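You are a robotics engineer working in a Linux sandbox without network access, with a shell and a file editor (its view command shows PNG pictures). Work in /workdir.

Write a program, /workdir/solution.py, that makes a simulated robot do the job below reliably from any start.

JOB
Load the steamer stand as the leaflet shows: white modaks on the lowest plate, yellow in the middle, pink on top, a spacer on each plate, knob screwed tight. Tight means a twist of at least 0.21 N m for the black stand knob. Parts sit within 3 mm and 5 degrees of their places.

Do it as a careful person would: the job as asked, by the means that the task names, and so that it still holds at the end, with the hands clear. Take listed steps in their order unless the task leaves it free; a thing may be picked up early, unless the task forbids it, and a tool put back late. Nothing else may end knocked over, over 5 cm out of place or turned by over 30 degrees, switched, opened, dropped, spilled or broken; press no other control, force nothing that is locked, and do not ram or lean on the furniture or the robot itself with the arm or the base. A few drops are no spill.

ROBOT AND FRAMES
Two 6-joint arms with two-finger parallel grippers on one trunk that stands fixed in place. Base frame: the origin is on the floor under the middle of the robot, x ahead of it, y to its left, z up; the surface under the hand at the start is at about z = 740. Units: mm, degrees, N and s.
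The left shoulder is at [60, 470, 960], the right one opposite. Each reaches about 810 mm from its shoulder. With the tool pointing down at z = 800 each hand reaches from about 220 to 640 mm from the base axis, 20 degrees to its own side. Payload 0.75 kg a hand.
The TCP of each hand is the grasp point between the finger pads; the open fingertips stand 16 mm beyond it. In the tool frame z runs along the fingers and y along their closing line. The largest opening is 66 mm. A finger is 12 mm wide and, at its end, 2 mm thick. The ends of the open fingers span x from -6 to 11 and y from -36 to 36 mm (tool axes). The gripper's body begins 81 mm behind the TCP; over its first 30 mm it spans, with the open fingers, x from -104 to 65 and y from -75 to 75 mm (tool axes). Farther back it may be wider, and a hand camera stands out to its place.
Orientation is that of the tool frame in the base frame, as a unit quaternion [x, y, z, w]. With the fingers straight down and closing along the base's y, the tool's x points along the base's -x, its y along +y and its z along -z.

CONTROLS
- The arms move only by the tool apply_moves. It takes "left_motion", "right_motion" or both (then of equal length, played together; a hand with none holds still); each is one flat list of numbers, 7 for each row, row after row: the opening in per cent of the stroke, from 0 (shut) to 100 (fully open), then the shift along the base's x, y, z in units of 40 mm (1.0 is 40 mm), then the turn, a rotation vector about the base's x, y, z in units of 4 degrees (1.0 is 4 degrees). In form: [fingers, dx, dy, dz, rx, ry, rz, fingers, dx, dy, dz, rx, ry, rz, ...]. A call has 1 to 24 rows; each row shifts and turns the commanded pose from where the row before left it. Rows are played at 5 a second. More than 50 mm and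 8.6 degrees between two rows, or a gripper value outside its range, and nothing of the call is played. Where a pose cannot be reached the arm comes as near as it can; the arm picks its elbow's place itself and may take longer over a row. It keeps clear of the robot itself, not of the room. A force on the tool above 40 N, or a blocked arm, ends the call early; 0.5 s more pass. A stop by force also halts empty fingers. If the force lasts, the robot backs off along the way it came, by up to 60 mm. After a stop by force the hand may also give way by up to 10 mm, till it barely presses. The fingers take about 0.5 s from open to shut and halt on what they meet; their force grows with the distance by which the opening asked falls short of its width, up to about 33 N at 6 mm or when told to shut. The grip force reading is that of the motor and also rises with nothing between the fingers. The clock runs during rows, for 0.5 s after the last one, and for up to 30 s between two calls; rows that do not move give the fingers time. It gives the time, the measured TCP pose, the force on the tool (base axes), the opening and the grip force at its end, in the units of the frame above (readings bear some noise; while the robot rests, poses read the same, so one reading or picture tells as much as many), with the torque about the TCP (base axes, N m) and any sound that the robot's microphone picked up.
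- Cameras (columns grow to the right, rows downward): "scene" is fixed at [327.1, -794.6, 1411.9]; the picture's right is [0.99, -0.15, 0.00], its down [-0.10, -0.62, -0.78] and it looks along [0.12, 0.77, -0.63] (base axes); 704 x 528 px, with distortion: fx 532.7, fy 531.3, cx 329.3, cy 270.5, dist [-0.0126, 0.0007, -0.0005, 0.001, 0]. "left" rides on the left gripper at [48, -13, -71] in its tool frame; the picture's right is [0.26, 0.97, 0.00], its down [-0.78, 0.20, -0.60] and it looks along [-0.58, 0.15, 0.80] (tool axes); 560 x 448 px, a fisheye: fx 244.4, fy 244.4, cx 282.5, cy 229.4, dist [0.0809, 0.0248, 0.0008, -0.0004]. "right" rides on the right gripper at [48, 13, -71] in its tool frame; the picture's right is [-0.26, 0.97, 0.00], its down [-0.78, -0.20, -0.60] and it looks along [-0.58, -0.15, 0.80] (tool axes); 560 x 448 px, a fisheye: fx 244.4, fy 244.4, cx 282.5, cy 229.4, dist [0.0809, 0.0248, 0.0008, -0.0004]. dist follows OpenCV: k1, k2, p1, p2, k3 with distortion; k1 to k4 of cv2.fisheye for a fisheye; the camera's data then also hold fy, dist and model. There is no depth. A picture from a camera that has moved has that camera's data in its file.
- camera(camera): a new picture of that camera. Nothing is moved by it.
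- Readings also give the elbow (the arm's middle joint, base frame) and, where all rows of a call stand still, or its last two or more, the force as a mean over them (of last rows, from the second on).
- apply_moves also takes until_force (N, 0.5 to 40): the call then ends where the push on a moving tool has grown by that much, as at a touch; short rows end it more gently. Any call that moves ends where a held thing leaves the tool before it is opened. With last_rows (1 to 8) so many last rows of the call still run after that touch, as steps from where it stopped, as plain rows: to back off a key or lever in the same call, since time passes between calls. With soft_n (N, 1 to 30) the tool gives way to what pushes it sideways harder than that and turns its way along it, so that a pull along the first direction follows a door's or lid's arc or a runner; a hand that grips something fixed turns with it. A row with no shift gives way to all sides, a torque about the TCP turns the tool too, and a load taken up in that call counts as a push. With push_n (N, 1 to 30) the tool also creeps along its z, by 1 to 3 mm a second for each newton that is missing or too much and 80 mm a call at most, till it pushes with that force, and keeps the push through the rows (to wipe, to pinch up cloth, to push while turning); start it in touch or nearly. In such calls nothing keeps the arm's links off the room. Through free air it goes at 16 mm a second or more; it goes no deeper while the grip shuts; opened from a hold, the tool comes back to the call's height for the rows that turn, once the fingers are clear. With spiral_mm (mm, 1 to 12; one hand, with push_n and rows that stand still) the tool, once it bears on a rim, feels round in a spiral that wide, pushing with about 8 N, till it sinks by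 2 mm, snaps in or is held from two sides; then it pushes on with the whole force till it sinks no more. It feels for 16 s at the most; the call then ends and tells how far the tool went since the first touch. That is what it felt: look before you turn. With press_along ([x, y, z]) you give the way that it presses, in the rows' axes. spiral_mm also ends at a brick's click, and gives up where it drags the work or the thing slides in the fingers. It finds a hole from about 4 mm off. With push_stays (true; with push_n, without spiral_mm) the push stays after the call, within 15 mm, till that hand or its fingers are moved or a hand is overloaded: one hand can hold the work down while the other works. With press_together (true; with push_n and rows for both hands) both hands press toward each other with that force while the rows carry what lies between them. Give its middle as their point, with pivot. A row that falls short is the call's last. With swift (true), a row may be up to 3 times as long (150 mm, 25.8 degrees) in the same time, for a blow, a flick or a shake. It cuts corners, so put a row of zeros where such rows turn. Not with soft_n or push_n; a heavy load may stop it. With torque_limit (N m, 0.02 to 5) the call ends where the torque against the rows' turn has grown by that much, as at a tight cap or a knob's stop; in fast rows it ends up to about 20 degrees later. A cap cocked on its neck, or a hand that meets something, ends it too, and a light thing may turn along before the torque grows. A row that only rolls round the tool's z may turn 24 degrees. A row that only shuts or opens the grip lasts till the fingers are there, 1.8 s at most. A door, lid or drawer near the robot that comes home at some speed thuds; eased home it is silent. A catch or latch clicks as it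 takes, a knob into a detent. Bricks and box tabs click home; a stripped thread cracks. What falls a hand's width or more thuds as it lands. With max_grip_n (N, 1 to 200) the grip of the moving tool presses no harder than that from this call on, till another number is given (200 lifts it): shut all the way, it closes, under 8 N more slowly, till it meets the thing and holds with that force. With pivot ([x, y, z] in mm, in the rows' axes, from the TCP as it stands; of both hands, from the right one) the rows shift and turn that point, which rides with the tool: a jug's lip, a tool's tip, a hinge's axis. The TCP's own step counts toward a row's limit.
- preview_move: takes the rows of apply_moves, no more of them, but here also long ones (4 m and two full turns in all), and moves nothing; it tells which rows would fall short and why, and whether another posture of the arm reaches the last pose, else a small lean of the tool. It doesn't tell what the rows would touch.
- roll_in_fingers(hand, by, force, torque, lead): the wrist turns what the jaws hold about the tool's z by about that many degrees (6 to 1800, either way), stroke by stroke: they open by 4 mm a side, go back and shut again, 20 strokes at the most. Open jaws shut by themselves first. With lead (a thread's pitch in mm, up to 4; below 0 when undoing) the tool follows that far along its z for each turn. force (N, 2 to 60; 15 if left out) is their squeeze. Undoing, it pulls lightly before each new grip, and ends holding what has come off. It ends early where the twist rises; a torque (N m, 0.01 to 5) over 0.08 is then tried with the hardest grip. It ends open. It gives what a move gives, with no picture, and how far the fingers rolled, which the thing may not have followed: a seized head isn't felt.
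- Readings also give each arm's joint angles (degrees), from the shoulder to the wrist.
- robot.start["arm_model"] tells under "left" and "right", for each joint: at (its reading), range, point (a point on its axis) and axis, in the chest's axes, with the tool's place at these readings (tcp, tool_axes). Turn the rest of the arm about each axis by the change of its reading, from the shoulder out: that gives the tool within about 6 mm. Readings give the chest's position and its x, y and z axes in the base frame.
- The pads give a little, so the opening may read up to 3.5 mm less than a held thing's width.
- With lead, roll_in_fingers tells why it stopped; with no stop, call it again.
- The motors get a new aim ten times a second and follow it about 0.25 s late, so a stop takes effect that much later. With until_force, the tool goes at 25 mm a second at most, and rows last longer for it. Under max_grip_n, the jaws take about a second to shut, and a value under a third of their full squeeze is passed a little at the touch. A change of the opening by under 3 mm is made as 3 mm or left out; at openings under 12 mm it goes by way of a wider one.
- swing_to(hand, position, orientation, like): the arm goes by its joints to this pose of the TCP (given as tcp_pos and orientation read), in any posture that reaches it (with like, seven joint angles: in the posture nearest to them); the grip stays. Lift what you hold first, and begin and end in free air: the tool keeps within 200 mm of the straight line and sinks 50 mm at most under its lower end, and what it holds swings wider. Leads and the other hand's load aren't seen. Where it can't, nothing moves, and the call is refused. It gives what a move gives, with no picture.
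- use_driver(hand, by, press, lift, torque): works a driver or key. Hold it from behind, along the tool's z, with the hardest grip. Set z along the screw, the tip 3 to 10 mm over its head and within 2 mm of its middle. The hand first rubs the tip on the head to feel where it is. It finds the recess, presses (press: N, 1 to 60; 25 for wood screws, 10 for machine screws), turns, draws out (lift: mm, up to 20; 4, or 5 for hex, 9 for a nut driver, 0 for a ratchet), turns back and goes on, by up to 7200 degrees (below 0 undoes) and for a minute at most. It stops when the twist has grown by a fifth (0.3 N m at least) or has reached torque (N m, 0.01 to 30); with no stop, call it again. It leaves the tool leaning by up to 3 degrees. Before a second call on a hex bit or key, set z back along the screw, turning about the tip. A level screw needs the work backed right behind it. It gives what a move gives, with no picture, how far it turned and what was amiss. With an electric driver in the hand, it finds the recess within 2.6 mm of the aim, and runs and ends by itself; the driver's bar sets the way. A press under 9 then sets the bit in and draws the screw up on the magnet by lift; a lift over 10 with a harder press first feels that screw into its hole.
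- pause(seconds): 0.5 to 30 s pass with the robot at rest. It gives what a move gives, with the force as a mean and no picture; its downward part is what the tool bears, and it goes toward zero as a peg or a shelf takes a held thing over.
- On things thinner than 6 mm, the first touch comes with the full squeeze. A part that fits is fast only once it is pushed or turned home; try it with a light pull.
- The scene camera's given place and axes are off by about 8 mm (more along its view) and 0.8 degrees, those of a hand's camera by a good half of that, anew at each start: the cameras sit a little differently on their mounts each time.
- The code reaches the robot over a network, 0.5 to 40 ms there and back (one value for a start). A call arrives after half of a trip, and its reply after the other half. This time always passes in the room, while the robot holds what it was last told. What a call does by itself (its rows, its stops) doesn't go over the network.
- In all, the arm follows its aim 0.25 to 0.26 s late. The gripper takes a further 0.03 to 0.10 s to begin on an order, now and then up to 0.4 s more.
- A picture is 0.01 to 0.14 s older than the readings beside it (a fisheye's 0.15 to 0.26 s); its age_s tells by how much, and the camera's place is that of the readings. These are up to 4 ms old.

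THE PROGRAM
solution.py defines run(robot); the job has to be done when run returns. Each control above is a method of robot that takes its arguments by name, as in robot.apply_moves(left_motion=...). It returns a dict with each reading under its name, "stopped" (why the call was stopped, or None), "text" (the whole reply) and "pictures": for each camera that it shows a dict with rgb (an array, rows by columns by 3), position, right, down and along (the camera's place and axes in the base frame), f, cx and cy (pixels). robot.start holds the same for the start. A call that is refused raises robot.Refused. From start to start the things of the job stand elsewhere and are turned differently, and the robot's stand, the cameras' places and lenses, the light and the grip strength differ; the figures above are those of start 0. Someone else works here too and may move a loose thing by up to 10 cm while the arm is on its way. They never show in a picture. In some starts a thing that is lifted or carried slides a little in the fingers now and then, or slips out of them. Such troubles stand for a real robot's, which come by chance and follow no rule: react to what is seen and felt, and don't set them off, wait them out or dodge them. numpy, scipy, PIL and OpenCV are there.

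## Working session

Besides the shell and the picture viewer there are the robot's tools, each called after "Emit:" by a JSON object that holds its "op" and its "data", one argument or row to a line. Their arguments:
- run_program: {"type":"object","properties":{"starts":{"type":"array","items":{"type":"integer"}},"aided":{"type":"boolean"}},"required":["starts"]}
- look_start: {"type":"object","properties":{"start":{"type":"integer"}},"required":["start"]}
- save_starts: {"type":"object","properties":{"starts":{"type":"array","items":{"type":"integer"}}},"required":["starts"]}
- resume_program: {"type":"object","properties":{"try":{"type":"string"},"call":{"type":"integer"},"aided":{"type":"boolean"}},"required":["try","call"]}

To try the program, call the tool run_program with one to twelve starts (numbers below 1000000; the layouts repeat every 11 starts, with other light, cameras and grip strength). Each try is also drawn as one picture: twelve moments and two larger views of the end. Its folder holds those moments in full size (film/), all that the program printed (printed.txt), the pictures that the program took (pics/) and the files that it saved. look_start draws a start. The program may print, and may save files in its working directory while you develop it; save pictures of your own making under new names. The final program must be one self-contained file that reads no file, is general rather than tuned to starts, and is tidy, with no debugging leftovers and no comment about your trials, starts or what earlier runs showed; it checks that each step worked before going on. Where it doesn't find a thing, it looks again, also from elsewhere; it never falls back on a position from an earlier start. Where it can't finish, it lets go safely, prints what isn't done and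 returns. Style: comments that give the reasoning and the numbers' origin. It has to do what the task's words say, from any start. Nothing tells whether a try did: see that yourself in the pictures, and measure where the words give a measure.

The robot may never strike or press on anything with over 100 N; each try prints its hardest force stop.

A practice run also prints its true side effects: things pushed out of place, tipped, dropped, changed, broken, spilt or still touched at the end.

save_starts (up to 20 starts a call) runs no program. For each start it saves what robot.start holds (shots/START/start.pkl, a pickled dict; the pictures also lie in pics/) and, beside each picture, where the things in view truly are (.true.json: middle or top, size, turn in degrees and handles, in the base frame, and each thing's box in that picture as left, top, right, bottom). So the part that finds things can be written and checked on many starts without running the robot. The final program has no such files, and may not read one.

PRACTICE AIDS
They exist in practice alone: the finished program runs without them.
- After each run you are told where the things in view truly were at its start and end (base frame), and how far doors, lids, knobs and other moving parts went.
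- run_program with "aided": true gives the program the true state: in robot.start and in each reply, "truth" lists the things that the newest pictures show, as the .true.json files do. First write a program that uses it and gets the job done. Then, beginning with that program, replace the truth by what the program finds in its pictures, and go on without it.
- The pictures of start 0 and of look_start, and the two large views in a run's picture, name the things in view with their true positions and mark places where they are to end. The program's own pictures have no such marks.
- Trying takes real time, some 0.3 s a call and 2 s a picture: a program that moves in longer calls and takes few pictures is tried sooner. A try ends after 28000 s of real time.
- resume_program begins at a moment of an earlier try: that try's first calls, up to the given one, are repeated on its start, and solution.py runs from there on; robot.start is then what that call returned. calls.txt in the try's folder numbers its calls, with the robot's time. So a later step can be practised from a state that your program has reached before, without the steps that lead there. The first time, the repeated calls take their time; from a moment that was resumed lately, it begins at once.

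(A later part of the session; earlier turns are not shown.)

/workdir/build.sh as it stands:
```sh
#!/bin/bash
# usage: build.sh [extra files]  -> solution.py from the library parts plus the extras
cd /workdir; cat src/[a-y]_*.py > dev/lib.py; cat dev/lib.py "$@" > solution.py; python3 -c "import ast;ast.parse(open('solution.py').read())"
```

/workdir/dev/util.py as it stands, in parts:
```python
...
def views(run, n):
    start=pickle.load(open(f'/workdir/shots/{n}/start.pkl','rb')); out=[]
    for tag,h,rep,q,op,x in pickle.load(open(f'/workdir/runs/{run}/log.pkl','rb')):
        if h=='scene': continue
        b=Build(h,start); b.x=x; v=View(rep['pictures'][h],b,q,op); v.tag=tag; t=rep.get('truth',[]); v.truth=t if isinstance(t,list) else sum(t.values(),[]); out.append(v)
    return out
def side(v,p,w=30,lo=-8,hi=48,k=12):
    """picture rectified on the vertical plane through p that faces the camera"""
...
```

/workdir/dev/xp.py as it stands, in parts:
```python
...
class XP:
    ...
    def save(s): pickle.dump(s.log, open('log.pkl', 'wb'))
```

```bash
cd /workdir; cat src/c_view.py
```

```text
# ------------------------------------------------------------------ pictures

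def blur(image, sigma):
    return cv2.GaussianBlur(image, (0, 0), sigma)


def ramp(x, nought, one):
    return np.clip((x - nought) / (one - nought), 0, 1)


def sample(image, uv):
    return map_coordinates(image, [uv[..., 1], uv[..., 0]], order=1, mode='nearest')


def peak_offset(before, peak, after):
    """Where between three samples the parabola through them has its top."""
    return np.clip(.5 * (before - after) / np.minimum(before - 2 * peak + after, -1e-9), -.5, .5)


class View:
    """A fisheye picture of a hand camera, with the joint readings at which it was taken."""

    def __init__(self, picture, build, q, opening):
        self.build, self.q, self.opening = build, q, opening
        self.rgb = picture['rgb'].astype(np.float32)
        self.gray = self.rgb.mean(2)
        self.focal = np.array([picture['f'], picture['fy']])
        self.centre = np.array([picture['cx'], picture['cy']])
        self.dist = np.array(picture['dist'])
        self.place()

    def place(self):
        self.p, self.R = self.build.camera(self.q)[:2]

    def colours(self):
        """For each colour a map from 0 to 1. They go by log(R/G) and log(B/G), which light and
        shade leave alone: table -.2 and .1, leaf -.4 and -1, white and steel .05 and -.15,
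        yellow .25 and -1.4, pink .65 and .2, brass .15 and -.8; a colour cast adds about .1."""
        rgb = blur(self.rgb, .7)
        red, blue = (np.log((rgb[..., k] + 4) / (rgb[..., 1] + 4)) for k in (0, 2))
        table = ramp(blue - red, 0, .2) * ramp(rgb[..., 2], 30, 50)
        light = rgb.max(2) / np.median(np.r_[rgb[..., 2][table > .9], np.full(3000, 140)])
        brass = ramp(red, -.2, .03) * ramp(blue, -.2, -.55)
        return {'table': table,
                'leaf': ramp(red, -.1, -.3) * ramp(blue, -.25, -.7),
                'white': (ramp(red, -.3, -.06) * ramp(red, .45, .2) * ramp(red - blue, -.15, .08)
                          * ramp(blue, -.85, -.5) * ramp(light, .4, .6)),
                'yellow': ramp(red, -.25, .15) * ramp(blue, -.4, -1),
                'pink': ramp(red, .1, .5) * ramp(blue, -.7, -.3),
                'brass': brass,
                'black': ramp(light, .85, .5) * ramp(blue, -.55, -.25) * (1 - table * ramp(light, .3, .55))}

    def project(self, X):
        X = (X - self.p) @ self.R
        r = np.hypot(X[..., 0], X[..., 1]) + 1e-9
        angle = np.arctan2(r, X[..., 2])
        radius = angle * np.polyval([*self.dist[::-1], 1], np.minimum(angle, 1.6) ** 2)
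        return X[..., :2] * (radius / r)[..., None] * self.focal + self.centre

    def edge(self, points, along, out):
        """Pixels of points on an edge, and the edge's normals in the picture on the side of out."""
        uv = self.project(points)
        normal = unit((self.project(points + .1 * along) - uv)[:, ::-1] * [1, -1])
        return uv, normal * np.sign(((self.project(points + .1 * out) - uv) * normal).sum(1))[:, None]

    def shows(self, points):
        """Whether points lie in the lens's circle and are not behind a finger."""
        uv, (p, R), eye = self.project(points), self.build.tool(self.q), self.build.lens()[0]
        rays = (points - p) @ R - eye
        steps = np.minimum(np.arange(16, 125, 2.), norm(rays)[..., None] - 2)
        x, y, z = np.moveaxis(eye + unit(rays)[..., None, :] * steps[..., None], -1, 0)
        y, back = np.abs(y) - self.opening / 2, 16 - z
        wedge = (back > -1) & (y < 4 + .42 * back) & (x > -3.5 - .35 * back) & (x < 10 + .22 * back)
        knuckle = (y < 31) & (np.hypot(x - 15, back - 66) < 19)
        hidden = ((wedge | knuckle) & (y > .1 * back - .7) | (back > 95) & (x < 22)).any(-1)
        return (~hidden & np.all((uv > 4) & (uv < np.array(self.gray.shape[::-1]) - 5), -1)
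                & (norm((uv - self.centre) / self.focal) < 1.12))

    def warp(self, image, points):
        return cv2.remap(image, self.project(points).astype(np.float32), None, cv2.INTER_LINEAR)

    def plan(self, image, xs, ys, z):
        """The image as seen from straight above, if all in it lay at height z."""
        return self.warp(image, np.stack([*np.meshgrid(xs, ys), np.full((len(ys), len(xs)), z)], -1))


def find_edges(cue, uv, outward, reach):
    """Looks along each normal for the steepest fall of the cue, or in a colour picture for the
    steepest change; gives the places and the falls."""
    s = np.arange(-reach - 1.5, reach + 1.6, .5)
    profile = cv2.remap(cue, (uv[:, None] + outward[:, None] * s[:, None]).astype(np.float32), None,
                        cv2.INTER_LINEAR, borderMode=cv2.BORDER_REPLICATE)
    fall = profile[:, :-4] - profile[:, 4:]
    fall = norm(fall) if fall.ndim == 3 else fall
    i, k = np.arange(len(uv)), 1 + (fall[:, 1:-1] * (1 - .3 * (s[3:-3] / reach) ** 2)).argmax(1)
    offset = s[k + 2] + .5 * peak_offset(fall[i, k - 1], fall[i, k], fall[i, k + 1])
    is_peak = (fall[i, k] >= fall[i, k - 1]) & (fall[i, k] >= fall[i, k + 1])
    return uv + outward * offset[:, None], fall[i, k] * is_peak


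def peaks(score, least, width):
    """Row and column of each local top of a map, the highest first."""
    found = np.argwhere((score > least) & (score == cv2.dilate(score, np.ones((width, width)))))
    return found[np.argsort(-score[tuple(found.T)])]


class Fit:
    """A thing's pose as one view shows it, kept in the camera's frame. good tells which of the
    matches agree with it."""

    def __init__(self, view, p, R, covariance, good):
        self.view, self.good, self.doubt = view, good, 1.
        self.local_p, self.local_R = (p - view.p) @ view.R, view.R.T @ R
        axes = np.kron(np.eye(2), view.R)
        self.covariance = axes.T @ covariance @ axes

    def pose(self):
        self.view.place()
        return self.view.p + self.view.R @ self.local_p, self.view.R @ self.local_R

    def in_tool(self):
        lens_p, lens_R = self.view.build.lens()
        return lens_p + lens_R @ self.local_p, lens_R @ self.local_R

    def scatter(self):
        """The pose's covariance in the room's axes."""
        axes = np.kron(np.eye(2), self.view.R)
        return axes @ self.covariance @ axes.T


def spread(*deviations, axes=np.eye(3)):
    """The covariance of a pose: mm along and degrees about the given axes."""
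    axes = np.kron(np.eye(2), axes)
    return axes @ np.diag(np.square(deviations, dtype=float)) @ axes.T


def align(view, p, R, prior, match, reaches, swell=1e-3):
    """Shifts and turns a model till it lies on the picture.

    match(p, R, reach) gives model points, for each a direction in the picture, the pixel where
    it was found and that pixel's uncertainty. prior is the covariance of the given pose. Blur
    may swell or shrink a whole outline by about swell pixels; that is fitted too, lest it pass
    for a change of distance.
    """
    p0, R0, prior, grown = p, R, np.linalg.inv(block_diag(prior, swell ** 2)), 0.
    for reach in reaches:
        points, direction, found, sigma = match(p, R, reach)
        if len(points) < 8:
            return None
        for _ in range(3):
            arms = points @ R.T
            uv = view.project(p + arms)
            slope = np.column_stack([((view.project(p + arms + .01 * e) - uv) * direction).sum(1) / .01
                                     for e in np.eye(3)])
            J = np.column_stack([slope, np.cross(arms, slope) * DEG, np.ones(len(uv))]) / sigma[:, None]
            gap = ((found - uv) * direction).sum(1) - grown
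            weight = 1 / (1 + (gap / np.maximum(1.5 * sigma, reach / 3)) ** 2)
            information = J.T @ (J * weight[:, None]) + prior
            step = np.linalg.solve(information, J.T @ (weight * gap / sigma)
                                   + prior @ np.r_[p0 - p, rotvec(R0 @ R.T), -grown])
            p, R, grown = p + step[:3], turn(step[3:6]) @ R, grown + step[6]
    return Fit(view, p, R, np.linalg.inv(information)[:6, :6], np.abs(gap) < 2 * sigma)


# ------------------------------------------------------------------- fingers
# Three edges of the finger on the +y side, with the jaws shut, as triangulated from pictures at
# several openings: first point, last point and a direction that leads into the finger.

FINGER_EDGES = np.array([[[8.6, 3.9, 13], [13.5, 13.6, -10], [-1, 0, 0]],
                         [[-2.9, .7, 13], [-11, 3, -10], [.3, 1, 0]],
                         [[0, .45, 16], [6, .45, 16], [0, 1, -.5]]])


def fit_fingers(views):
    """The tool's pose in its own camera. In the mean of several pictures the dark fingers stand
    out against a room that averages to grey."""
    view, gray = views[-1], blur(np.mean([view.gray for view in views], 0), .5)
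    share = np.linspace(0, 1, 14)[:, None, None]
    first, last, inward = FINGER_EDGES.transpose(1, 0, 2)
    points, along, inward = (np.vstack([part, part * [1, -1, 1]]) for part in (
        (first + share * (last - first) + [0, view.opening / 2, 0]).reshape(-1, 3),
        np.tile(unit(last - first), (len(share), 1)), np.tile(inward, (len(share), 1))))

    def match(p, R, reach):
        uv, outward = view.edge(points @ R.T + p, along @ R.T, -inward @ R.T)
        found, fall = find_edges(-gray, uv, outward, reach)
        ok = fall > 12
        return points[ok], outward[ok], found[ok], np.full(ok.sum(), .4)

    view.place()
    p, R = view.build.tool(view.q)
    outward = view.edge(points @ R.T + p, along @ R.T, -inward @ R.T)[1]
    shifts = np.array(list(itertools.product(np.arange(-14, 14.1, 1.75), repeat=3)))
    uv = view.project(points @ R.T + p + shifts[:, None])
    contrast = np.minimum(sample(gray, uv + 3 * outward) - sample(gray, uv - 3 * outward), 50).mean(1)
    fit = align(view, p + shifts[contrast.argmax()], R, spread(8, 8, 8, .5, .5, .5), match, (5, 3, 2, 1.5))
    return fit if fit and fit.good.sum() > .6 * len(points) else None


# --------------------------------------------------------------------- parts
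# Every part is round about its own z, with its origin in the middle of its underside. Outlines
# are (radius, height) pairs, measured in close pictures.

class Kind:
    def __init__(self, name, colour, outline, weight, floor=TABLE):
        self.name, self.colour, self.weight, self.floor = name, colour, weight, floor
        self.radius, self.height = np.max(outline, 0)
        self.middle = UP * self.height / 2
        self.cloud = np.vstack([ring(r, z, 48) for r, z in outline])


MODAK_OUTLINE = [(12.5, 0), (15, 2), (17, 5), (18.4, 9), (18.8, 14), (18.2, 19), (16.5, 23.5), (1.2, 40)]
TRAY_FLOOR = TABLE + 4
MODAKS = [Kind(colour + ' modak', colour, MODAK_OUTLINE, .03, TRAY_FLOOR) for colour in ('white', 'yellow', 'pink')]
PLATE = Kind('plate', 'leaf', [(81, 0), (81, 7), (10.5, 20)], .12)
SPACER = Kind('spacer', 'brass', [(11, 0), (11, 31.3), (10.3, 32)], .07)
KNOB = Kind('knob', 'black', [(15.5, 0), (16.2, 1), (16.2, 21), (13.5, 24.5)], .03)
STAND = Kind('stand', 'white', [(70, 0), (70, 8)], 1.)

# A plate's x runs through one of its four leaf-lined cups; between them lie rows of steam holes.
PLATE_FACE, CUP_RADIUS, CUP_RIM = 4., 21.9, 3.2
CUPS = ring(50., PLATE_FACE, 4)
HOLES = np.array([r * toward(45 + 90 * k + side) + PLATE_FACE * UP for k in range(4)
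                  for r, side in ((28, 0), (40, 0), (52, 0), (72, 0), (64, 6.875), (64, -6.875))])
ROD_RADIUS, ROD_TOP, BOSS_TOP = 4., TABLE + 200, TABLE + 30


def silhouette(view, kind, p, R, n=64):
    """Points round a part's outline (its own frame), their pixels and outward normals."""
    rays = kind.cloud - (view.p - p) @ R
    ahead = unit(rays.mean(0))
    flat = rays @ np.linalg.svd(ahead[None])[2][1:].T / (rays @ ahead)[:, None]
    loop = cv2.convexHull(flat.astype(np.float32), returnPoints=False)[:, 0]
    loop = np.r_[loop, loop[0]]
    length = np.r_[0, np.cumsum(norm(np.diff(flat[loop], axis=0)))]
    points, onward = (np.column_stack([np.interp((np.arange(n) + shift) / n * length[-1], length, c)
                                       for c in kind.cloud[loop].T]) for shift in (.5, .7))
    return points, *view.edge(points @ R.T + p, (onward - points) @ R.T, (points - kind.middle) @ R.T)


def fit_solid(view, kind, p, R, prior, reach=5.):
    """Fits a part's outline, which may be reach mm off: first to its colour, then to the plain
    edges. share is the part of the visible outline that fits, fill how much inside it has the
    right colour."""
    cue, scale = view.colours[kind.colour], view.focal[0] / norm(p + R @ kind.middle - view.p)

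    def match(p, R, reach):
        points, uv, outward = silhouette(view, kind, p, R)
        coarse = reach > 2.5
        found, fall = find_edges(cue if coarse else view.rgb, uv, outward, reach)
        ok = (view.shows(points @ R.T + p) & (fall > (.15 if coarse else 12))
              & (sample(cue, found - 2.5 * outward) > .4))
        return points[ok], outward[ok], found[ok], np.full(ok.sum(), .45 + .15 * scale)

    first = max(reach * scale, 3)
    fit = align(view, p, R, prior, match, (first, first, max(first / 2, 3), 3, 2.5, 2), .5)
    if fit:
        p, R = fit.pose()
        points = silhouette(view, kind, p, R)[0]
        inner = np.vstack([kind.middle + (points - kind.middle) * k for k in (.4, .8)]) @ R.T + p
        fit.seen = view.shows(points @ R.T + p).mean()
        fit.share = fit.good.sum() / max(fit.seen * len(points), 1)
        fit.fill = np.average(sample(cue, view.project(inner)), weights=view.shows(inner) + 1e-6)
    return fit


def spots(view, kind, around, radius, pitch=2.5):
    """Places where a patch of the part's colour and size stands free."""
    size, z = kind.radius + kind.height / 5, kind.floor + kind.height / 2
    t = np.arange(-int(size / pitch) - 5, int(size / pitch) + 6) * pitch
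    r = np.hypot(t, t[:, None])
    disc, rim = r < .9 * kind.radius, (r > size + 2) & (r < size + 12)
    xs, ys = (np.arange(c - radius - t[-1], c + radius + t[-1], pitch) for c in around[:2])
    score = cv2.filter2D(view.plan(view.colours[kind.colour], xs, ys, z), -1,
                         (disc / disc.sum() - rim / rim.sum()).astype(np.float32))
    places = [np.array([xs[i], ys[j], kind.floor]) for j, i in peaks(score, .4, len(t) // 2)]
    return [p for p in places if norm(p[:2] - around[:2]) < radius and view.shows(p + kind.middle)]


def plate_candidates(view, around, radius, heights, pitch=4.):
    """Places where four green spots stand round a bare middle: the fourth harmonic of the green
    on a ring finds them at any turn, and its phase is that turn."""
    X, Y = np.meshgrid(*[np.arange(-92, 93, pitch)] * 2)
    r, a = np.hypot(X, Y), np.arctan2(Y, X)
    cups = norm(np.stack([X, Y], -1)[:, :, None] - CUPS[:, :2]).min(-1) < CUP_RADIUS
    band, bare = (r > 30) & (r < 70), (r < 24) | (r > 78) & (r < 92)
    wave = band * np.exp(4j * a) / np.sum(cups * band * np.cos(4 * a))
    xs, ys = (np.arange(c - radius - 92, c + radius + 93, pitch) for c in around[:2])
    found, best = [], []
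    for z in heights:
        plan = view.plan(view.colours['leaf'], xs, ys, z + PLATE_FACE + CUP_RIM)
        real, imaginary, stray = (cv2.filter2D(plan, -1, kernel.astype(np.float32))
                                  for kernel in (wave.real, wave.imag, bare / bare.sum()))
        score = np.hypot(real, imaginary) - 2 * stray
        found += [(score[j, i], np.array([xs[i], ys[j], z]), rz(bearing([real[j, i], imaginary[j, i]]) / 4))
                  for j, i in peaks(score, .4, 21)]
    for _, p, R in sorted(found, key=lambda item: -item[0]):
        if norm(p[:2] - around[:2]) < radius and all(
                norm(unit(p - view.p) - unit(other - view.p)) * norm(p - view.p) > 40 for other, _ in best):
            best.append((p, R))
    return best


def find_holes(view, p, R, reach):
    """Each hole is sought in a patch of the plate's own plane, where it is a dark 3 mm spot from
    any side, up to reach pixels or half as many mm off. Gives the holes found, their pixels and
    the uncertainty of these."""
    t = np.arange(-7, 7.1, .5)
    patch = np.stack([*np.meshgrid(t, t), np.zeros((len(t), len(t)))], -1)
    holes = HOLES[view.shows(HOLES @ R.T + p)]
    if not len(holes):
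        return []
    uv = view.project((holes[:, None, None] + patch) @ R.T + p)
    gray = cv2.remap(view.gray, uv.reshape(-1, len(t), 2).astype(np.float32), None,
                     cv2.INTER_CUBIC).reshape(uv.shape[:3])
    fine, wide = (np.exp(-.5 * ((t[:, None] - t) / sigma) ** 2) for sigma in (1., 2.2))
    fine, wide = (G @ gray @ G.T / np.outer(G.sum(1), G.sum(1)) for G in (fine, wide))
    darks, mid, found = (wide - fine) / (wide + 10), len(t) // 2, []
    for hole, dark, shade, pixels in zip(holes, darks, gray, uv):
        near = (norm(pixels - pixels[mid, mid]) < reach + .5) & (norm(patch) < 4) | (norm(patch) < reach / 2)
        j, i = np.unravel_index(np.where(near, dark, -1).argmax(), dark.shape)
        around = shade[np.abs(norm(patch - patch[j, i]) - 3.2) < .3]
        if dark[j, i] >= max(.012, dark[j - 1:j + 2, i - 1:i + 2].max()) and around.min() > .6 * around.max() > 20:
            shift = .5 * np.array([peak_offset(*dark[j, i - 1:i + 2]), peak_offset(*dark[j - 1:j + 2, i]), 0])
            size = norm(pixels[mid, mid + 1] - pixels[mid, mid]) + norm(pixels[mid + 1, mid] - pixels[mid, mid])
            found.append((hole, view.project(R @ (hole + patch[j, i] + shift) + p),
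                          np.hypot(.12 + .004 / dark[j, i], .06 * size)))
    return found


def fit_plate(view, p, R, prior, reach=10.):
    """The cups' outlines, which may be reach pixels off, bring the model close; the holes, found
    to 0.2 px, make it exact. holes counts those that fit."""
    green, radial = view.colours['leaf'], np.tile(ring(1, 0, 36), (4, 1))
    rims, holes = np.repeat(CUPS, 36, 0) + CUP_RIM * UP + CUP_RADIUS * radial, []

    def match(p, R, reach):
        uv, outward = view.edge(rims @ R.T + p, np.cross(UP, radial) @ R.T, radial @ R.T)
        found, fall = find_edges(green, uv, outward, reach)
        ok = (view.shows(rims @ R.T + p) & (fall > .15) & (sample(green, found - 2 * outward) > .5)
              & (sample(view.gray, found + 2.5 * outward) > 40))
        holes[:] = find_holes(view, p, R, reach) if reach < 4 else []
        blurred = .4 + .4 * view.focal[0] / norm(rims[ok] @ R.T + p - view.p)
        points = [rims[ok]] + [[hole, hole] for hole, _, _ in holes]
        direction = [outward[ok]] + [np.eye(2)] * len(holes)
        found = [found[ok]] + [[spot, spot] for _, spot, _ in holes]
        sigma = [blurred * (1 if len(holes) < 5 else 5)] + [[s, s] for _, _, s in holes]
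        return np.vstack(points), np.vstack(direction), np.vstack(found), np.concatenate(sigma)

    fit = align(view, p, R, prior, match, (reach, max(reach * .6, 4), max(reach * .3, 4), 3.5, 2.5, 2, 1.5))
    if fit:
        fit.holes = fit.good[len(fit.good) - 2 * len(holes):].reshape(-1, 2).all(1).sum()
    return fit


def sight_rod(view, p, low, reach=10., pitch=.2):
    """The upright plane through the camera in which the rod stands, as (normal, offset), or None.
    The chrome takes any colour, so it is told by two long edges its width apart."""
    view.place()
    across = np.cross(UP, unit(at_height(p - view.p, 0)))
    s, width = np.arange(-reach - 6, reach + 6, pitch), int(2 * ROD_RADIUS / pitch)
    axis = at_height(p, 0) + np.arange(low, ROD_TOP - 1.5, .7)[:, None] * UP
    rows = axis[view.shows(axis + 6 * across) & view.shows(axis - 6 * across)]
    if len(rows) < 10:
        return None
    strip = cv2.GaussianBlur(view.warp(view.rgb, rows[:, None] + s[:, None] * across), (0, 0), 1.2, sigmaY=3)
    edges = np.sqrt(norm(np.gradient(strip, axis=1))).mean(0) ** 2
    score = np.sqrt(edges[:-width] * edges[width:])
    k = 1 + score[1:-1].argmax()
    if score[k] < 1.3 * score[np.abs(np.arange(len(score)) - k) > 1.5 / pitch].max():
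        return None
    centre = p + across * (s[k] + ROD_RADIUS + pitch * peak_offset(*score[k - 1:k + 2]))
    normal = np.cross(UP, unit(at_height(centre - view.p, 0)))[:2]
    return normal, normal @ centre[:2]
```

```bash
cd /workdir; cat dev/xp.py; cat dev/e7.py; cat dev/e8.py
```

```text
import pickle
np.set_printoptions(precision=2, suppress=True, linewidth=200)
class XP:
    """experiment harness (aided)"""
    def __init__(s, robot, state=None):
        s.r = robot; s.log = []; s.plates = []; s.tr = {}
        if state is None:
            s.A = {h: Arm(robot, h) for h in SHOULDER}
            s.S = Survey([a.build for a in s.A.values()]); s.truth(robot.start)
        else:
            import base64
            st = pickle.loads(base64.b64decode(state)); s.A = {}; s.tr = st['tr']; s.gauge = st['gauge']
            rep = robot.pause(seconds=.5)
            for h in SHOULDER:
                a = Arm.__new__(Arm); b = Build.__new__(Build); b.__dict__.update(st[h]['build'])
                a.robot, a.side, a.build, a.grip, a.payload, a.bias, a.command = robot, h, b, st[h]['grip'], st[h]['payload'], st[h]['bias'], st[h]['command']
                a.note(rep); s.A[h] = a
                if a.command is None: a.anchor()
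    def state(s, name):
        import base64
        st = {'tr': s.tr, 'gauge': s.gauge}
        for h, a in s.A.items(): st[h] = dict(build=a.build.__dict__, grip=a.grip, payload=a.payload, bias=a.bias, command=a.command)
        open(f'state_{name}.py', 'w').write('STATE = %r\n' % base64.b64encode(pickle.dumps(st))); print('STATE', name, 'clock', max(a.reply['clock'] for a in s.A.values()))
    def near(s, rep, word, p):
        t = [t for t in s.truth(rep) if word in t['name']]
        if not t: return None, None
        t = min(t, key=lambda t: norm(s.w(t['centre']) - p)); return s.w(t['centre']), t
    def truth(s, rep):
        t = rep.get('truth', []); t = t if isinstance(t, list) else sum(t.values(), [])
        s.now = t
        for x in t:
            L = s.tr.setdefault(x['name'], [])
            k = [i for i, y in enumerate(L) if norm(np.array(y['centre']) - x['centre']) < 15]
            if k: L[k[0]] = x
            else: L.append(x)
        return t
    def cam(s, h, tag=''):
        rep = s.r.camera(camera=h); s.truth(rep)
        if h == 'scene': s.log.append((tag, h, rep, None, None, None)); return
        a = s.A[h]; s.log.append((tag, h, rep, a.q.copy(), a.opening, a.build.x.copy()))
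        return View(rep['pictures'][h], a.build, a.q.copy(), a.opening)
    def see_plates(s, v):
        n = sum(vv.build is v.build for vv in s.S.views)
        c = plate_candidates(v, np.array([550, 200.]), 450, [744] if n > 2 else [714, 744, 774])
        fits = [f for f in (fit_plate(v, *x) for x in c) if f and f.sharp >= 10]; out = []
        for f in fits:
            p, R = f.pose(); m = [m for m in s.plates if norm(m.p[:2] - p[:2]) < 80]
            if not m: m = [Mark(p, bearing(R[:, 0]), 744, True)]; s.plates += m
            out.append(p - m[0].p); s.S.add(m[0], f)
        if fits: s.S.solve(3)
        print('plates', v.build.side, len(c), [int(f.sharp) for f in fits], *out)
    def aim(s, h, target, dist, heading, tilt, roll=0):
        R = pointing(heading, tilt, roll); lp, lR = s.A[h].build.lens()
        look = unit(R @ (lR[:, 2] - .3 * lR[:, 1]))
        return target - look * dist - R @ lp, R
    def columns(s):
        C = []
        for t in sum(s.tr.values(), []):
            c = s.w(t['centre']); n = t['name']
            if 'foot' in n: C += [column(c, 5, 740, 940), column(c, 70, 740, 755), column(c, 18, 740, 768)]
            elif 'plate' in n: C += [column(c, 81, c[2] - 10, c[2] - 4), column(c, 11, c[2] - 10, c[2] + 10)]
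            elif 'modak' in n: C += [column(c, 19, c[2] - 20, c[2] + 3), column(c, 10, c[2], c[2] + 20)]
            else: C += [column(c, 15, c[2] - 16, c[2] + 16)]
        return C
    def go(s, h, p, R, carried=(), margin=22, columns=None):
        a = s.A[h]; a.sweep(route(a, a.joints(p, R), s.columns() if columns is None else columns, hand_shape(h, a.opening, carried), margin))
    def park(s, h):
        sg = 1 if h == 'left' else -1; s.go(h, np.array([320, 400. * sg, 1000]), pointing(-15 * sg, 0))
    def calibrate(s):
        s.gauge = (0, np.zeros(3))
        for h, a in s.A.items():
            a.anchor(); p, R = a.pose(); a.line(at_height(p, max(p[2], 1010)))
        for h in s.A: s.park(h)
        for h, a in s.A.items():
            for x, y, hd, tl, ro in ([(320, 400, -15, 0, 0), (520, 420, -5, 15, 0), (520, 180, -30, 15, 0), (330, 150, -50, 5, 0)] if h == 'left' else [(320, -400, 15, 0, 0), (500, -330, 15, 10, 0), (480, -120, 40, 15, 0), (350, -80, 55, 5, 0)]):
                s.go(h, np.array([x, y, 1005.]), pointing(hd, tl, ro)); s.see_plates(s.cam(h, 'high'))
            near = sorted(s.plates, key=lambda m: norm(m.p - SHOULDER[h]))
            todo = [(0, 230, 0, 10, 0), (0, 220, 35, 35, 0), (0, 220, -35, 35, 0), (0, 240, 0, 15, 90), (0, 240, 0, 15, -90), (0, 240, 0, 20, 150)] + ([(1, 200, 0, 30, 0), (2, 200, 0, 30, 0)] if h == 'left' else [])
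            for k, d, hd, tl, ro in todo:
                m = near[k]; b = bearing(m.p - SHOULDER[h])
                for more in range(0, 45, 5):
                    p, R = s.aim(h, m.p, d + 2 * more, b + hd * (1 - more / 50), tl + more, ro); q = a.build.joints(p, R)
                    if strain(q) < .8 and gap(hand_shape(h, 66) @ R.T + p, s.columns()) > 35: break
                else: print('no pose'); continue
                s.go(h, p, R, margin=35); s.see_plates(s.cam(h, 'cal'))
            s.park(h)
            print(h, a.build.x, '\n  sd', np.sqrt(np.diag(s.S.covariance))[s.S.slot[a.build]])
        T = np.array([min((t['centre'] for t in s.tr['steamer plate']), key=lambda c: norm(m.p - c)) for m in s.plates])[:, :2]; M = np.array([m.p[:2] for m in s.plates])
        a, b = T - T.mean(0), M - M.mean(0); ang = np.degrees(np.arctan2((a[:, 0] * b[:, 1] - a[:, 1] * b[:, 0]).sum(), (a * b).sum()))
        s.gauge = (ang, np.r_[M.mean(0), 0] - rz(ang) @ np.r_[T.mean(0), 0]); print('gauge', s.gauge, [s.w(np.r_[t, 744]) - m.p for t, m in zip(T, s.plates)])
    def w(s, c): return rz(s.gauge[0]) @ np.array(c, float) + s.gauge[1]
    def find(s, word): return [(s.w(t['centre']), t) for t in sum(s.tr.values(), []) if word in t['name']]
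    def show(s, h, tag=''):
        a = s.A[h]; p, R = a.pose(); r = a.reply
        print(tag, h, 'tcp', p, 'tilt %.1f' % (180 - lean(R)), 'q', a.q, 'F', r[h + '_contact_force'], 'M', r[h + '_moment'], 'open', a.opening, r[h + '_gripper_force'], 't', r['clock'], [(k, v) for k, v in r.items() if not k.startswith(('left', 'right', 'chest')) and k not in ('text', 'truth', 'pictures', 'clock', 'stopped')])
    def things(s, *words):
        for t in s.now:
            if any(w in t['name'] for w in words): print('      ', t['name'], s.w(t['centre']), {k: v for k, v in t.items() if k not in ('name', 'centre', 'box')})
    def save(s): pickle.dump(s.log, open('log.pkl', 'wb'))
def run(robot):
    x = XP(robot, STATE)
    try:
        L, Rr = x.A['left'], x.A['right']
        st = x.find('foot')[0][0]
        c = min((p for p, t in x.find('plate')), key=lambda p: norm(p - st))
        def cost(a, pts, hd, tilt):
            R = pointing(hd, tilt); return max(strain(a.build.joints(p, R)) for p in pts)
        b = bearing(c - SHOULDER['left']); hd = min(b + np.array([0, 10, -10, 20, -20, 30, -30]), key=lambda h: cost(L, [at_height(c, 754), at_height(c, 850)], h, 52))
        R = pointing(hd, 52); p = at_height(c, 763) - 2 * toward(hd); print('pick heading', hd - b, L.build.joints(p, R))
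        L.fingers(38); x.go('left', p + [0, 0, 60], R); x.cam('left', 'above')
        L.line(p + [0, 0, 8], speed=15); L.settle(p + [0, 0, 8], R); x.cam('left', 'near')
        L.line(p); print(L.settle(p, R, (1, 1, 1, 2)), L.miss(p, R)); x.cam('left', 'at'); x.show('left')
        L.fingers(0, 6); x.show('left', 'shut'); x.cam('left', 'shut'); x.things('plate')
        bias = L.bias.copy()
        for dz in (40, 100):
            L.line(p + [0, 0, dz], R, free=False); print('miss', L.miss(p + [0, 0, dz], R), L.joints(p + [0, 0, dz], R) - L.q); x.show('left', 'lift'); x.cam('left', 'lift'); x.things('plate')
        L.payload = .1
        x.tr['steamer plate'] = [t for t in x.tr['steamer plate'] if norm(x.w(t['centre'])[:2] - c[:2]) > 30]
        b2 = bearing(st - SHOULDER['left'])
        for k in (-40, -30, -20, 0, 20, 30, 40): print(k, cost(L, [at_height(st, z) for z in range(780, 990, 20)], b2 + k, 52))
        h2 = min(b2 + np.array([25, -25, 35, -35]), key=lambda h: cost(L, [at_height(st, z) for z in range(780, 990, 20)], h, 52))
        R2 = pointing(h2, 52); hold = R.T @ (at_height(c, 740) - p)   # plate bottom centre in tool
        L.line(at_height(p, 1000), R); L.line(at_height(st, 975) - R2 @ hold, R2)
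        # observer
        bo = bearing(st - SHOULDER['right']) - 15; Ro = pointing(bo, 62); po = at_height(st, 895) - 60 * toward(bo)
        print('observer', Rr.build.joints(po, Ro))
        x.go('right', po - 50 * toward(bo), Ro); Rr.line(po, Ro); x.cam('right', 'obs'); x.things('plate', 'foot'); x.cam('left', 'over'); x.cam('scene')
        x.state('over')
        for d in ([0, 0], [2, 0], [0, 2], [-3.5, 0], [0, -3.5], [5, 0]):
            tip = at_height(st, 947) + [*d, 0]
            L.line(tip - R2 @ hold, R2, speed=10); ok = L.settle(tip - R2 @ hold, R2, (.5, 2, .7, 2), hold); print('offset', d, ok, L.miss(tip - R2 @ hold, R2, hold))
            x.cam('right', 'obs'); x.things('plate', 'foot')
            L.line(at_height(tip, 918) - R2 @ hold, R2, speed=3, free=False); print('   down', L.miss(at_height(tip, 918) - R2 @ hold, R2, hold)); x.show('left')
            x.cam('right', 'obs'); x.things('plate', 'foot')
            L.line(at_height(L.pose()[0], (tip - R2 @ hold)[2] + 10), R2, speed=4, free=False); x.truth(L.reply)
    finally: x.save()
FOLLOW = []
_follow = Arm.follow
def follow(s, path, free=True, **k):
    q0, b0 = s.q.copy(), s.bias.copy(); _follow(s, path, free, **k); FOLLOW.append((s.side, q0, np.array(path), s.q.copy(), b0, s.payload, free))
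Arm.follow = follow
def best(x, h, pts, tilts, carried=(), opening=50, rolls=(0,), heads=None, columns=None, back=0):
    a = x.A[h]; C = x.columns() if columns is None else columns; out = []
    for hd in (np.arange(-180, 180, 10) if heads is None else heads):
        for tl in tilts:
            for ro in rolls:
                R = pointing(hd, tl, ro); s = max(strain(a.build.joints(p - back * toward(hd), R)) for p in pts)
                if s < 1: out.append((s + max(0, 14 - min(gap(hand_shape(h, opening, carried) @ R.T + p - back * toward(hd), C) for p in pts)) / 3, hd, tl, ro))
    print('best', sorted(out)[:3]); return min(out)[1:]
def others(x, c): return [k for k in x.columns() if norm(np.array(k[:2]) - c[:2]) > 8]
def thread(x, L, st, R, hold, seat, word):
    L.line(at_height(st, 965) - R @ hold, R, speed=20); x.cam('left', word + '_over')
    R0 = turn(-.4 * rz(90) @ unit(at_height(st - SHOULDER['left'], 0))) @ R
    tip = at_height(st, 943.5); L.line(tip - R0 @ hold, R0, speed=8); n = len(FOLLOW); ok = L.settle(tip - R0 @ hold, R0, (.4, 1.5, .7, 3), hold, 14); print(word, 'settled', ok, len(FOLLOW) - n, L.miss(tip - R0 @ hold, R0, hold))
    x.cam('left', word + '_aligned'); x.things(word)
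    for k in range(2):
        p, Rn, pts, axes = L.build.chain(L.q); J = jacobian(pts, axes, p + Rn @ hold); dq = np.eye(6)[1] * -9 / J[2, 1]
        L.follow([L.q + dq * j / 6 for j in range(1, 7)], False); p, Rn = L.pose(); print('   sunk to', p + Rn @ hold - at_height(st, 940)); x.show('left')
    x.cam('left', word + '_on'); x.things(word)
    for z in (880, 820, seat + 10, seat - 8):
        L.line(at_height(st, z) - R @ hold, R, speed=10, free=False); print('   lower', z, -L.miss(at_height(st, z) - R @ hold, R, hold)); x.show('left')
    x.cam('left', word + '_seated'); x.things(word, 'foot')
    L.fingers(38); L.payload = 0; x.cam('left', word + '_free'); x.things(word, 'foot')
    L.line(L.pose()[0] - 50 * R[:, 2] + [0, 0, 20], R); x.cam('left', word + '_off'); x.things(word, 'foot')
    L.line(at_height(L.pose()[0], 990))
def run(robot):
    x = XP(robot, STATE)
    try:
        L, A = x.A['left'], x.A['right']; st = x.find('foot')[0][0]; knob = np.array([524, 335.5, 751.])
        x.tr['knob'] = [dict(name='knob', centre=list(rz(-x.gauge[0]) @ (knob - x.gauge[1])))]
        # side views
        m = min((p for p, t in x.find('modak')), key=lambda p: p[0])
        for d, z, tl, hd in ((20, 790, 45, 0), (25, 768, 55, 0), (45, 768, 55, 60)):
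            R = pointing(hd, tl); p = at_height(m, z) - d * toward(hd)
            if strain(A.build.joints(p, R)) > 1: print('skip', A.build.joints(p, R)); continue
            x.go('right', p, R); x.cam('right', 'modak_side')
        x.park('right')
        hd, tl, ro = best(x, 'left', [at_height(knob, 766)], (52,), back=35, opening=66); R = pointing(hd, tl)
        for z in (790, 766): x.go('left', at_height(knob, z) - 35 * toward(hd), R); x.cam('left', 'knob_side')
        # rod tip
        b2 = bearing(st - SHOULDER['left']); h2 = b2 + 35; R2 = pointing(h2, 52)
        for side, z, back in ((-35, 975, 10), (35, 975, 10), (0, 960, 10), (-25, 940, 45), (25, 940, 45)):
            x.go('left', at_height(st, z) + side * toward(h2 + 90) - back * toward(h2), R2); x.cam('left', 'tip')
        # plate
        c, t = min(x.find('plate'), key=lambda pt: norm(pt[0] - st)); yaw = t['yaw'] + x.gauge[0]
        hd, tl, ro = best(x, 'left', [at_height(c, 763), at_height(c, 850)], (52,), heads=yaw + np.arange(-90, 91, 30), columns=[], opening=38); R = pointing(hd, 52); p = at_height(c, 763) - 2 * toward(hd)
        L.fingers(38); x.go('left', p + [0, 0, 60], R); x.cam('left', 'plate_above'); L.line(p + [0, 0, 6], speed=15); L.settle(p, R, (1, 1, 1, 2)); x.cam('left', 'plate_at')
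        L.fingers(0, 6); x.show('left', 'shut'); hold = L.pose()[1].T @ (at_height(c, 740) - L.pose()[0]); x.cam('left', 'plate_shut'); x.things('plate'); L.payload = .1
        x.tr['steamer plate'] = [t for t in x.tr['steamer plate'] if norm(x.w(t['centre'])[:2] - c[:2]) > 30]
        L.line(at_height(p, 1000), R); thread(x, L, st, R2, hold, 764, 'plate'); x.state('plate')
        # spacer
        c = min((p for p, t in x.find('spacer')), key=lambda p: -p[0]); print('spacer', c)
        hd, tl, ro = best(x, 'left', [at_height(c, 764), at_height(c, 850)], (52,), columns=others(x, c), opening=38); R = pointing(hd, 52); p = at_height(c, 764) - 2 * toward(hd)
        x.go('left', p + [0, 0, 50], R); x.cam('left', 'spacer_above'); L.line(p + [0, 0, 6], speed=15); L.settle(p, R, (1, 1, 1, 2)); x.cam('left', 'spacer_at')
        L.fingers(0, 6); x.show('left', 'shut'); hold = L.pose()[1].T @ (at_height(c, 740) - L.pose()[0]); x.cam('left', 'spacer_shut'); x.things('spacer'); L.payload = .05
        L.line(at_height(p, 1000), R); thread(x, L, st, R2, hold, 784, 'spacer')
        x.tr['brass spacer'] = []; x.tr['steamer plate'] = [t for t in x.tr['steamer plate'] if t['centre'][2] < 790 and (norm(x.w(t['centre'])[:2] - st[:2]) < 10 or t['centre'][0] > 600)]
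        x.park('left'); x.state('spacer')
    finally: x.save(); pickle.dump(FOLLOW, open('follow.pkl', 'wb'))
```

```bash
cd /workdir; cat dev/util.py dev/layouts.py dev/t18.py dev/mkstate.py dev/mont.py; ls runs/012_start0 runs/012_start0/pics runs/009_start0/pics; python3 dev/layouts.py
```

```text
import pickle, sys, base64, json, time
sys.path.insert(0,'/workdir/dev')
from lib import *
from cam import zoom, dots, save
np.set_printoptions(precision=2, suppress=True, linewidth=200)
def views(run, n):
    start=pickle.load(open(f'/workdir/shots/{n}/start.pkl','rb')); out=[]
    for tag,h,rep,q,op,x in pickle.load(open(f'/workdir/runs/{run}/log.pkl','rb')):
        if h=='scene': continue
        b=Build(h,start); b.x=x; v=View(rep['pictures'][h],b,q,op); v.tag=tag; t=rep.get('truth',[]); v.truth=t if isinstance(t,list) else sum(t.values(),[]); out.append(v)
    return out
def side(v,p,w=30,lo=-8,hi=48,k=12):
    """picture rectified on the vertical plane through p that faces the camera"""
    d=unit(at_height(p-v.p,0)); e=np.cross(d,UP); s=np.arange(-w*k,w*k+1)/k; z=np.arange(hi*k,lo*k-1,-1)/k
    X=p+s[None,:,None]*e+z[:,None,None]*UP
    im=cv2.remap(v.rgb,v.project(X).astype(np.float32),None,cv2.INTER_CUBIC).clip(0,255).astype(np.uint8)
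    for i in range(-w,w+1,5):
        for j in range(0,hi,5): cv2.circle(im,((i+w)*k,(hi-j)*k),1,(255,0,0),-1)
    return im
import json, numpy as np, cv2
def layout(s):
    T=[]
    for h in ('scene','left','right'):
        for x in json.load(open(f'/workdir/shots/{s}/pics/000_{h}.true.json'))['things']:
            if not any(y['name']==x['name'] and np.linalg.norm(np.array(y['centre'])-x['centre'])<5 for y in T): T.append(x)
    return T
if __name__=='__main__':
    tiles=[]
    for s in range(11):
        T=layout(s); im=np.full((400,560,3),60,np.uint8); P=lambda c:(int(280-c[1]*.45),int(400-(c[0]-20)*.45))
        cv2.line(im,P((190,-600)),P((190,600)),(120,120,120))
        for y in (470,-470): cv2.circle(im,P((60,y)),int(555*.45),(90,90,90))
        for x in T:
            n=x['name']; col={'steamer plate':(0,200,0),'steamer stand foot':(255,200,200),'brass spacer':(0,160,220),'white modak':(255,255,255),'yellow modak':(0,255,255),'pink modak':(180,100,255)}.get(n,(0,0,255))
            cv2.circle(im,P(x['centre']),int(x['size'][0]/2*.45),col,1 if 'steamer' in n else -1)
        cv2.putText(im,str(s),(5,20),0,.7,(255,255,255)); tiles.append(im)
        st=[x['centre'][:2] for x in T if 'foot' in x['name']][0]
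        print(s,st,'R %.0f L %.0f'%(np.hypot(st[0]-60,st[1]+470),np.hypot(st[0]-60,st[1]-470)),[(x['centre'][:2],round(np.hypot(x['centre'][0]-60,x['centre'][1]-470))) for x in T if 'plate' in x['name']],[x['name'] for x in T if 'knob' in x['name']])
    tiles.append(tiles[0]*0); cv2.imwrite('/workdir/v/m.png',np.vstack([np.hstack(tiles[i:i+3]) for i in range(0,12,3)]))
from util import *
V=views('012_start0',0); T={v.tag:v for v in V}
W=lambda c: rz(.93215)@np.array(c,float)+[-1.77,-.42,0]
# rod
S=[]
for v in V[2:7]+[T['plate_seated'],T['plate_off']]:
    for low in (850,890,926):
        t=time.time(); r=sight_rod(v,np.array([350,-33,0.]),low)
        print(v.tag,low,None if r is None else (round(bearing(r[0]),1),round(r[1]-r[0]@[353.75,-29.64],2)),'%.3f'%(time.time()-t))
        if r and low==850 and v.tag=='tip': S.append(r)
A=np.array([s[0] for s in S]); b=np.array([s[1] for s in S]); c=np.linalg.lstsq(A,b,rcond=None)[0]; print(c,A@c-b)
# plate in hand
v=T['plate_above']; p,R=plate_candidates(v,W([435,147,0]),100,[740])[0]; f=fit_plate(v,p,R,spread(20,20,5,2,2,10)); print(f.pose()[0],lean(f.pose()[1]),f.holes,np.sqrt(np.diag(f.scatter())))
P=f.pose()
for tag in ('plate_at','plate_shut'):
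    t=time.time(); f=fit_plate(T[tag],*P,spread(3,3,3,2,2,8),14); print(tag,f.pose()[0],rotvec(f.pose()[1]),f.holes,np.sqrt(np.diag(f.scatter())),time.time()-t)
H=f.in_tool()
for tag in ('plate_shut','plate_over','plate_aligned','plate_on','plate_seated'):
    v=T[tag]; p,R=v.build.tool(v.q); f=fit_plate(v,p+R@H[0],R@H[1],spread(3,3,3,4,4,8),14); print(tag,f.in_tool()[0],rotvec(f.in_tool()[1]@H[1].T),f.holes,f.pose()[0],lean(f.pose()[1]))
P=f.pose()
for tag in ('plate_free','plate_off'):
    f=fit_plate(T[tag],*P,spread(3,3,3,2,2,8),14); print(tag,f.pose()[0],rotvec(f.pose()[1]),f.holes)
# masks
ims=[]
for v in (V[0],T['plate_above'],T['plate_shut']):
    uv=np.stack(np.meshgrid(np.arange(0,560,4.),np.arange(0,448,4.)),-1); m=(uv-v.centre)/v.focal; an=np.linspace(0,1.5,300); a=np.interp(norm(m),an*np.polyval([*v.dist[::-1],1],an**2),an)
    d=np.concatenate([unit(m)*np.sin(a)[...,None],np.cos(a)[...,None]],-1)@v.R.T; ok=v.shows(v.p+300*d); im=v.rgb.astype(np.uint8)
    for u,w in uv[~ok].astype(int): im[w,u]=(255,0,0)
    ims.append(im)
save('/workdir/v/m.png',np.hstack(ims))
import pickle, base64, sys
sys.path.insert(0,'/workdir/dev')
from lib import *
np.set_printoptions(precision=2, suppress=True, linewidth=200)
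log=pickle.load(open('/workdir/runs/009_start0/log.pkl','rb')); start=pickle.load(open('/workdir/shots/0/start.pkl','rb'))
tr={}
for e in log:
    t=e[2].get('truth',[]); t=t if isinstance(t,list) else sum(t.values(),[])
    for x in t:
        L=tr.setdefault(x['name'],[]); k=[i for i,y in enumerate(L) if norm(np.array(y['centre'])-x['centre'])<15]
        if k: L[k[0]]=x
        else: L.append(x)
tr['steamer stand foot']=tr['steamer stand foot'][-1:]
B={h:Build(h,start) for h in SHOULDER}; S=Survey(list(B.values())); marks=[]
V=[View(l[2]['pictures'][l[1]],B[l[1]],l[3],l[4]) for l in log if l[0] in('high','cal')]
for h in B: S.fingers[B[h]]=fit_fingers([v for v in V if v.build is B[h]][:4])
for v in V:
    v.place()
    c=plate_candidates(v,np.array([550,200.]),450,[744] if sum(vv.build is v.build for vv in S.views)>2 else [714,744,774])
    for f in (fit_plate(v,*x) for x in c):
        if not f or f.sharp<16: continue
        p,R=f.pose(); m=[m for m in marks if norm(m.p[:2]-p[:2])<80]
        if not m: m=[Mark(p,bearing(R[:,0]),744,True)]; marks+=m
        S.add(m[0],f)
    if S.views: S.solve(2)
S.solve(3); print('chi',np.percentile([f.chi for L in S.views.values() for m,f in L],[25,50,75,90,99]))
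T=np.array([min((t['centre'] for t in tr['steamer plate']),key=lambda c:norm(m.p-c)) for m in marks])[:,:2]; M=np.array([m.p[:2] for m in marks])
a,b=T-T.mean(0),M-M.mean(0); ang=np.degrees(np.arctan2((a[:,0]*b[:,1]-a[:,1]*b[:,0]).sum(),(a*b).sum()))
st={'tr':tr,'gauge':(ang,np.r_[M.mean(0),0]-rz(ang)@np.r_[T.mean(0),0])}; print(st['gauge'],[m.x for m in marks])
for h,b in B.items():
    print(h,b.x,S.fingers[b].in_tool()[0],rotvec(S.fingers[b].in_tool()[1]))
    st[h]=dict(build=b.__dict__,grip=100.,payload=0.,bias=np.zeros(6),command=None)
open('/workdir/dev/st9.py','w').write('STATE = %r\n'%base64.b64encode(pickle.dumps(st)))
import sys
from PIL import Image, ImageDraw
def mont(files, out, cols=2, scale=1.0, crop=None):
    ims=[]
    for f in files:
        im=Image.open(f).convert('RGB')
        if crop: im=im.crop(crop)
        im=im.resize((int(im.width*scale),int(im.height*scale)),Image.BICUBIC)
        ImageDraw.Draw(im).text((3,3),f.split('/')[-1],fill=(255,255,0))
        ims.append(im)
    w=max(i.width for i in ims); h=max(i.height for i in ims)
    rows=(len(ims)+cols-1)//cols
    M=Image.new('RGB',(w*cols,h*rows))
    for k,im in enumerate(ims): M.paste(im,(k%cols*w,k//cols*h))
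    M.save(out)
if __name__=='__main__':
    import argparse
    a=argparse.ArgumentParser(); a.add_argument('out'); a.add_argument('files',nargs='+'); a.add_argument('-c',type=int,default=2); a.add_argument('-s',type=float,default=1); a.add_argument('-r',default=None)
    a=a.parse_args(); mont(a.files,a.out,a.c,a.s,tuple(map(int,a.r.split(','))) if a.r else None)
runs/009_start0/pics:
000_left.json
000_left.png
000_right.json
000_right.png
000_scene.json
000_scene.png
009_left.json
009_left.png
012_left.json
012_left.png
014_left.json
014_left.png
017_left.json
017_left.png
019_left.json
019_left.png
022_left.json
022_left.png
024_left.json
024_left.png
028_left.json
028_left.png
033_left.json
033_left.png
037_left.json
037_left.png
040_left.json
040_left.png
044_right.json
044_right.png
047_right.json
047_right.png
049_right.json
049_right.png
052_right.json
052_right.png
054_right.json
054_right.png
057_right.json
057_right.png
061_right.json
061_right.png
065_right.json
065_right.png
069_right.json
069_right.png
074_right.json
074_right.png
077_right.json
077_right.png
084_right.json
084_right.png
086_right.json
086_right.png
093_right.json
093_right.png
094_scene.json
094_scene.png
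096_right.json
096_right.png
098_right.json
098_right.png
102_scene.json
102_scene.png

runs/012_start0:
calls.txt
film
film.png
follow.pkl
log.pkl
pics
printed.txt
solution.py
state_plate.py

runs/012_start0/pics:
104_scene.json
104_scene.png
111_left.json
111_left.png
113_left.json
113_left.png
117_left.json
117_left.png
119_left.json
119_left.png
121_left.json
121_left.png
123_left.json
123_left.png
126_left.json
126_left.png
130_left.json
130_left.png
134_left.json
134_left.png
136_left.json
136_left.png
141_left.json
141_left.png
145_left.json
145_left.png
149_left.json
149_left.png
155_left.json
155_left.png
157_left.json
157_left.png
159_left.json
159_left.png
0 [551.0, -63.0] R 638 L 725 [([435.0, 147.0], 495), ([692.0, 129.0], 718), ([681.0, 376.0], 628)] []
1 [581.0, -140.0] R 617 L 802 [([461.0, 67.0], 569), ([671.0, 102.0], 713), ([666.0, 368.0], 615)] []
2 [448.0, -67.0] R 559 L 663 [([458.0, 172.0], 497), ([689.0, 114.0], 723), ([758.0, 330.0], 712)] []
3 [594.0, -87.0] R 657 L 772 [([431.0, 99.0], 525), ([689.0, 116.0], 722), ([626.0, 376.0], 574)] []
4 [529.0, -82.0] R 609 L 724 [([410.0, 126.0], 491), ([616.0, 159.0], 637), ([754.0, 402.0], 697)] []
5 [453.0, 35.0] R 640 L 586 [([513.0, 245.0], 506), ([737.0, 226.0], 720), ([773.0, 467.0], 713)] []
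6 [646.0, -109.0] R 688 L 824 [([388.0, 36.0], 544), ([680.0, 85.0], 730), ([696.0, 284.0], 663)] []
7 [530.0, 35.0] R 690 L 640 [([422.0, 212.0], 445), ([686.0, 221.0], 674), ([741.0, 466.0], 681)] []
8 [621.0, -119.0] R 662 L 813 [([392.0, -23.0], 594), ([647.0, 86.0], 701), ([653.0, 331.0], 609)] []
9 [620.0, -84.0] R 680 L 788 [([462.0, 125.0], 530), ([680.0, 135.0], 705), ([717.0, 355.0], 667)] []
10 [391.0, -32.0] R 549 L 601 [([457.0, 196.0], 482), ([687.0, 168.0], 696), ([682.0, 405.0], 625)] []
```

View /workdir/start0/pics/000_scene.png

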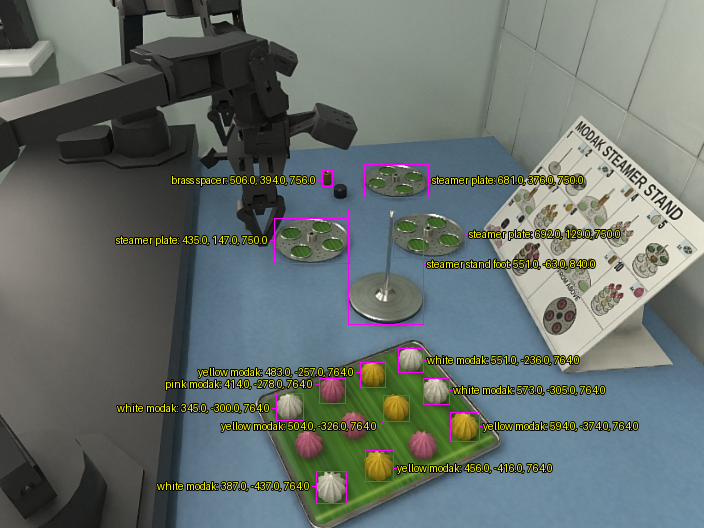

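```bash
cd /workdir; ./build.sh; cat > dev/t19.py <<'E'
from util import *
V=views('009_start0',0)+views('012_start0',0)+views('011_start0',0)
print([(i,v.build.side[0],v.tag) for i,v in enumerate(V)])
def cm(v):
    c=v.colours; im=np.zeros(v.rgb.shape,np.float32)
    for k,col in dict(table=(0,0,90),leaf=(0,120,0),white=(255,255,255),yellow=(255,255,0),pink=(255,80,160),black=(255,0,0)).items(): im+=c[k][...,None]*col
    im+=(c['brass']*(1-c['yellow']))[...,None]*(200,120,0)
    return np.hstack([v.rgb,im]).clip(0,255).astype(np.uint8)
ids=[int(a) for a in sys.argv[1:]]
save('/workdir/v/m.png',np.vstack([cm(V[i]) for i in ids]))
E
cd dev; python3 t19.py 1 12 13
```

```text
[(0, 'l', 'high'), (1, 'l', 'high'), (2, 'l', 'high'), (3, 'l', 'high'), (4, 'l', 'cal'), (5, 'l', 'cal'), (6, 'l', 'cal'), (7, 'l', 'cal'), (8, 'l', 'cal'), (9, 'l', 'cal'), (10, 'l', 'cal'), (11, 'r', 'high'), (12, 'r', 'high'), (13, 'r', 'high'), (14, 'r', 'high'), (15, 'r', 'cal'), (16, 'r', 'cal'), (17, 'r', 'cal'), (18, 'r', 'cal'), (19, 'r', 'cal'), (20, 'r', 'rod'), (21, 'r', 'rod'), (22, 'r', 'rodgrip'), (23, 'r', 'rodshut'), (24, 'r', 'dragged'), (25, 'r', 'open'), (26, 'r', 'off'), (27, 'l', 'knob_side'), (28, 'l', 'knob_side'), (29, 'l', 'tip'), (30, 'l', 'tip'), (31, 'l', 'tip'), (32, 'l', 'tip'), (33, 'l', 'tip'), (34, 'l', 'plate_above'), (35, 'l', 'plate_at'), (36, 'l', 'plate_shut'), (37, 'l', 'plate_over'), (38, 'l', 'plate_aligned'), (39, 'l', 'plate_on'), (40, 'l', 'plate_seated'), (41, 'l', 'plate_free'), (42, 'l', 'plate_off'), (43, 'l', 'above'), (44, 'l', 'near'), (45, 'l', 'at'), (46, 'l', 'shut'), (47, 'l', 'lift'), (48, 'l', 'lift'), (49, 'r', 'obs'), (50, 'l', 'over'), (51, 'r', 'obs'), (52, 'r', 'obs'), (53, 'r', 'obs'), (54, 'r', 'obs'), (55, 'r', 'obs'), (56, 'r', 'obs'),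 (57, 'r', 'obs'), (58, 'r', 'obs'), (59, 'r', 'obs'), (60, 'r', 'obs'), (61, 'r', 'obs'), (62, 'r', 'obs')]
```

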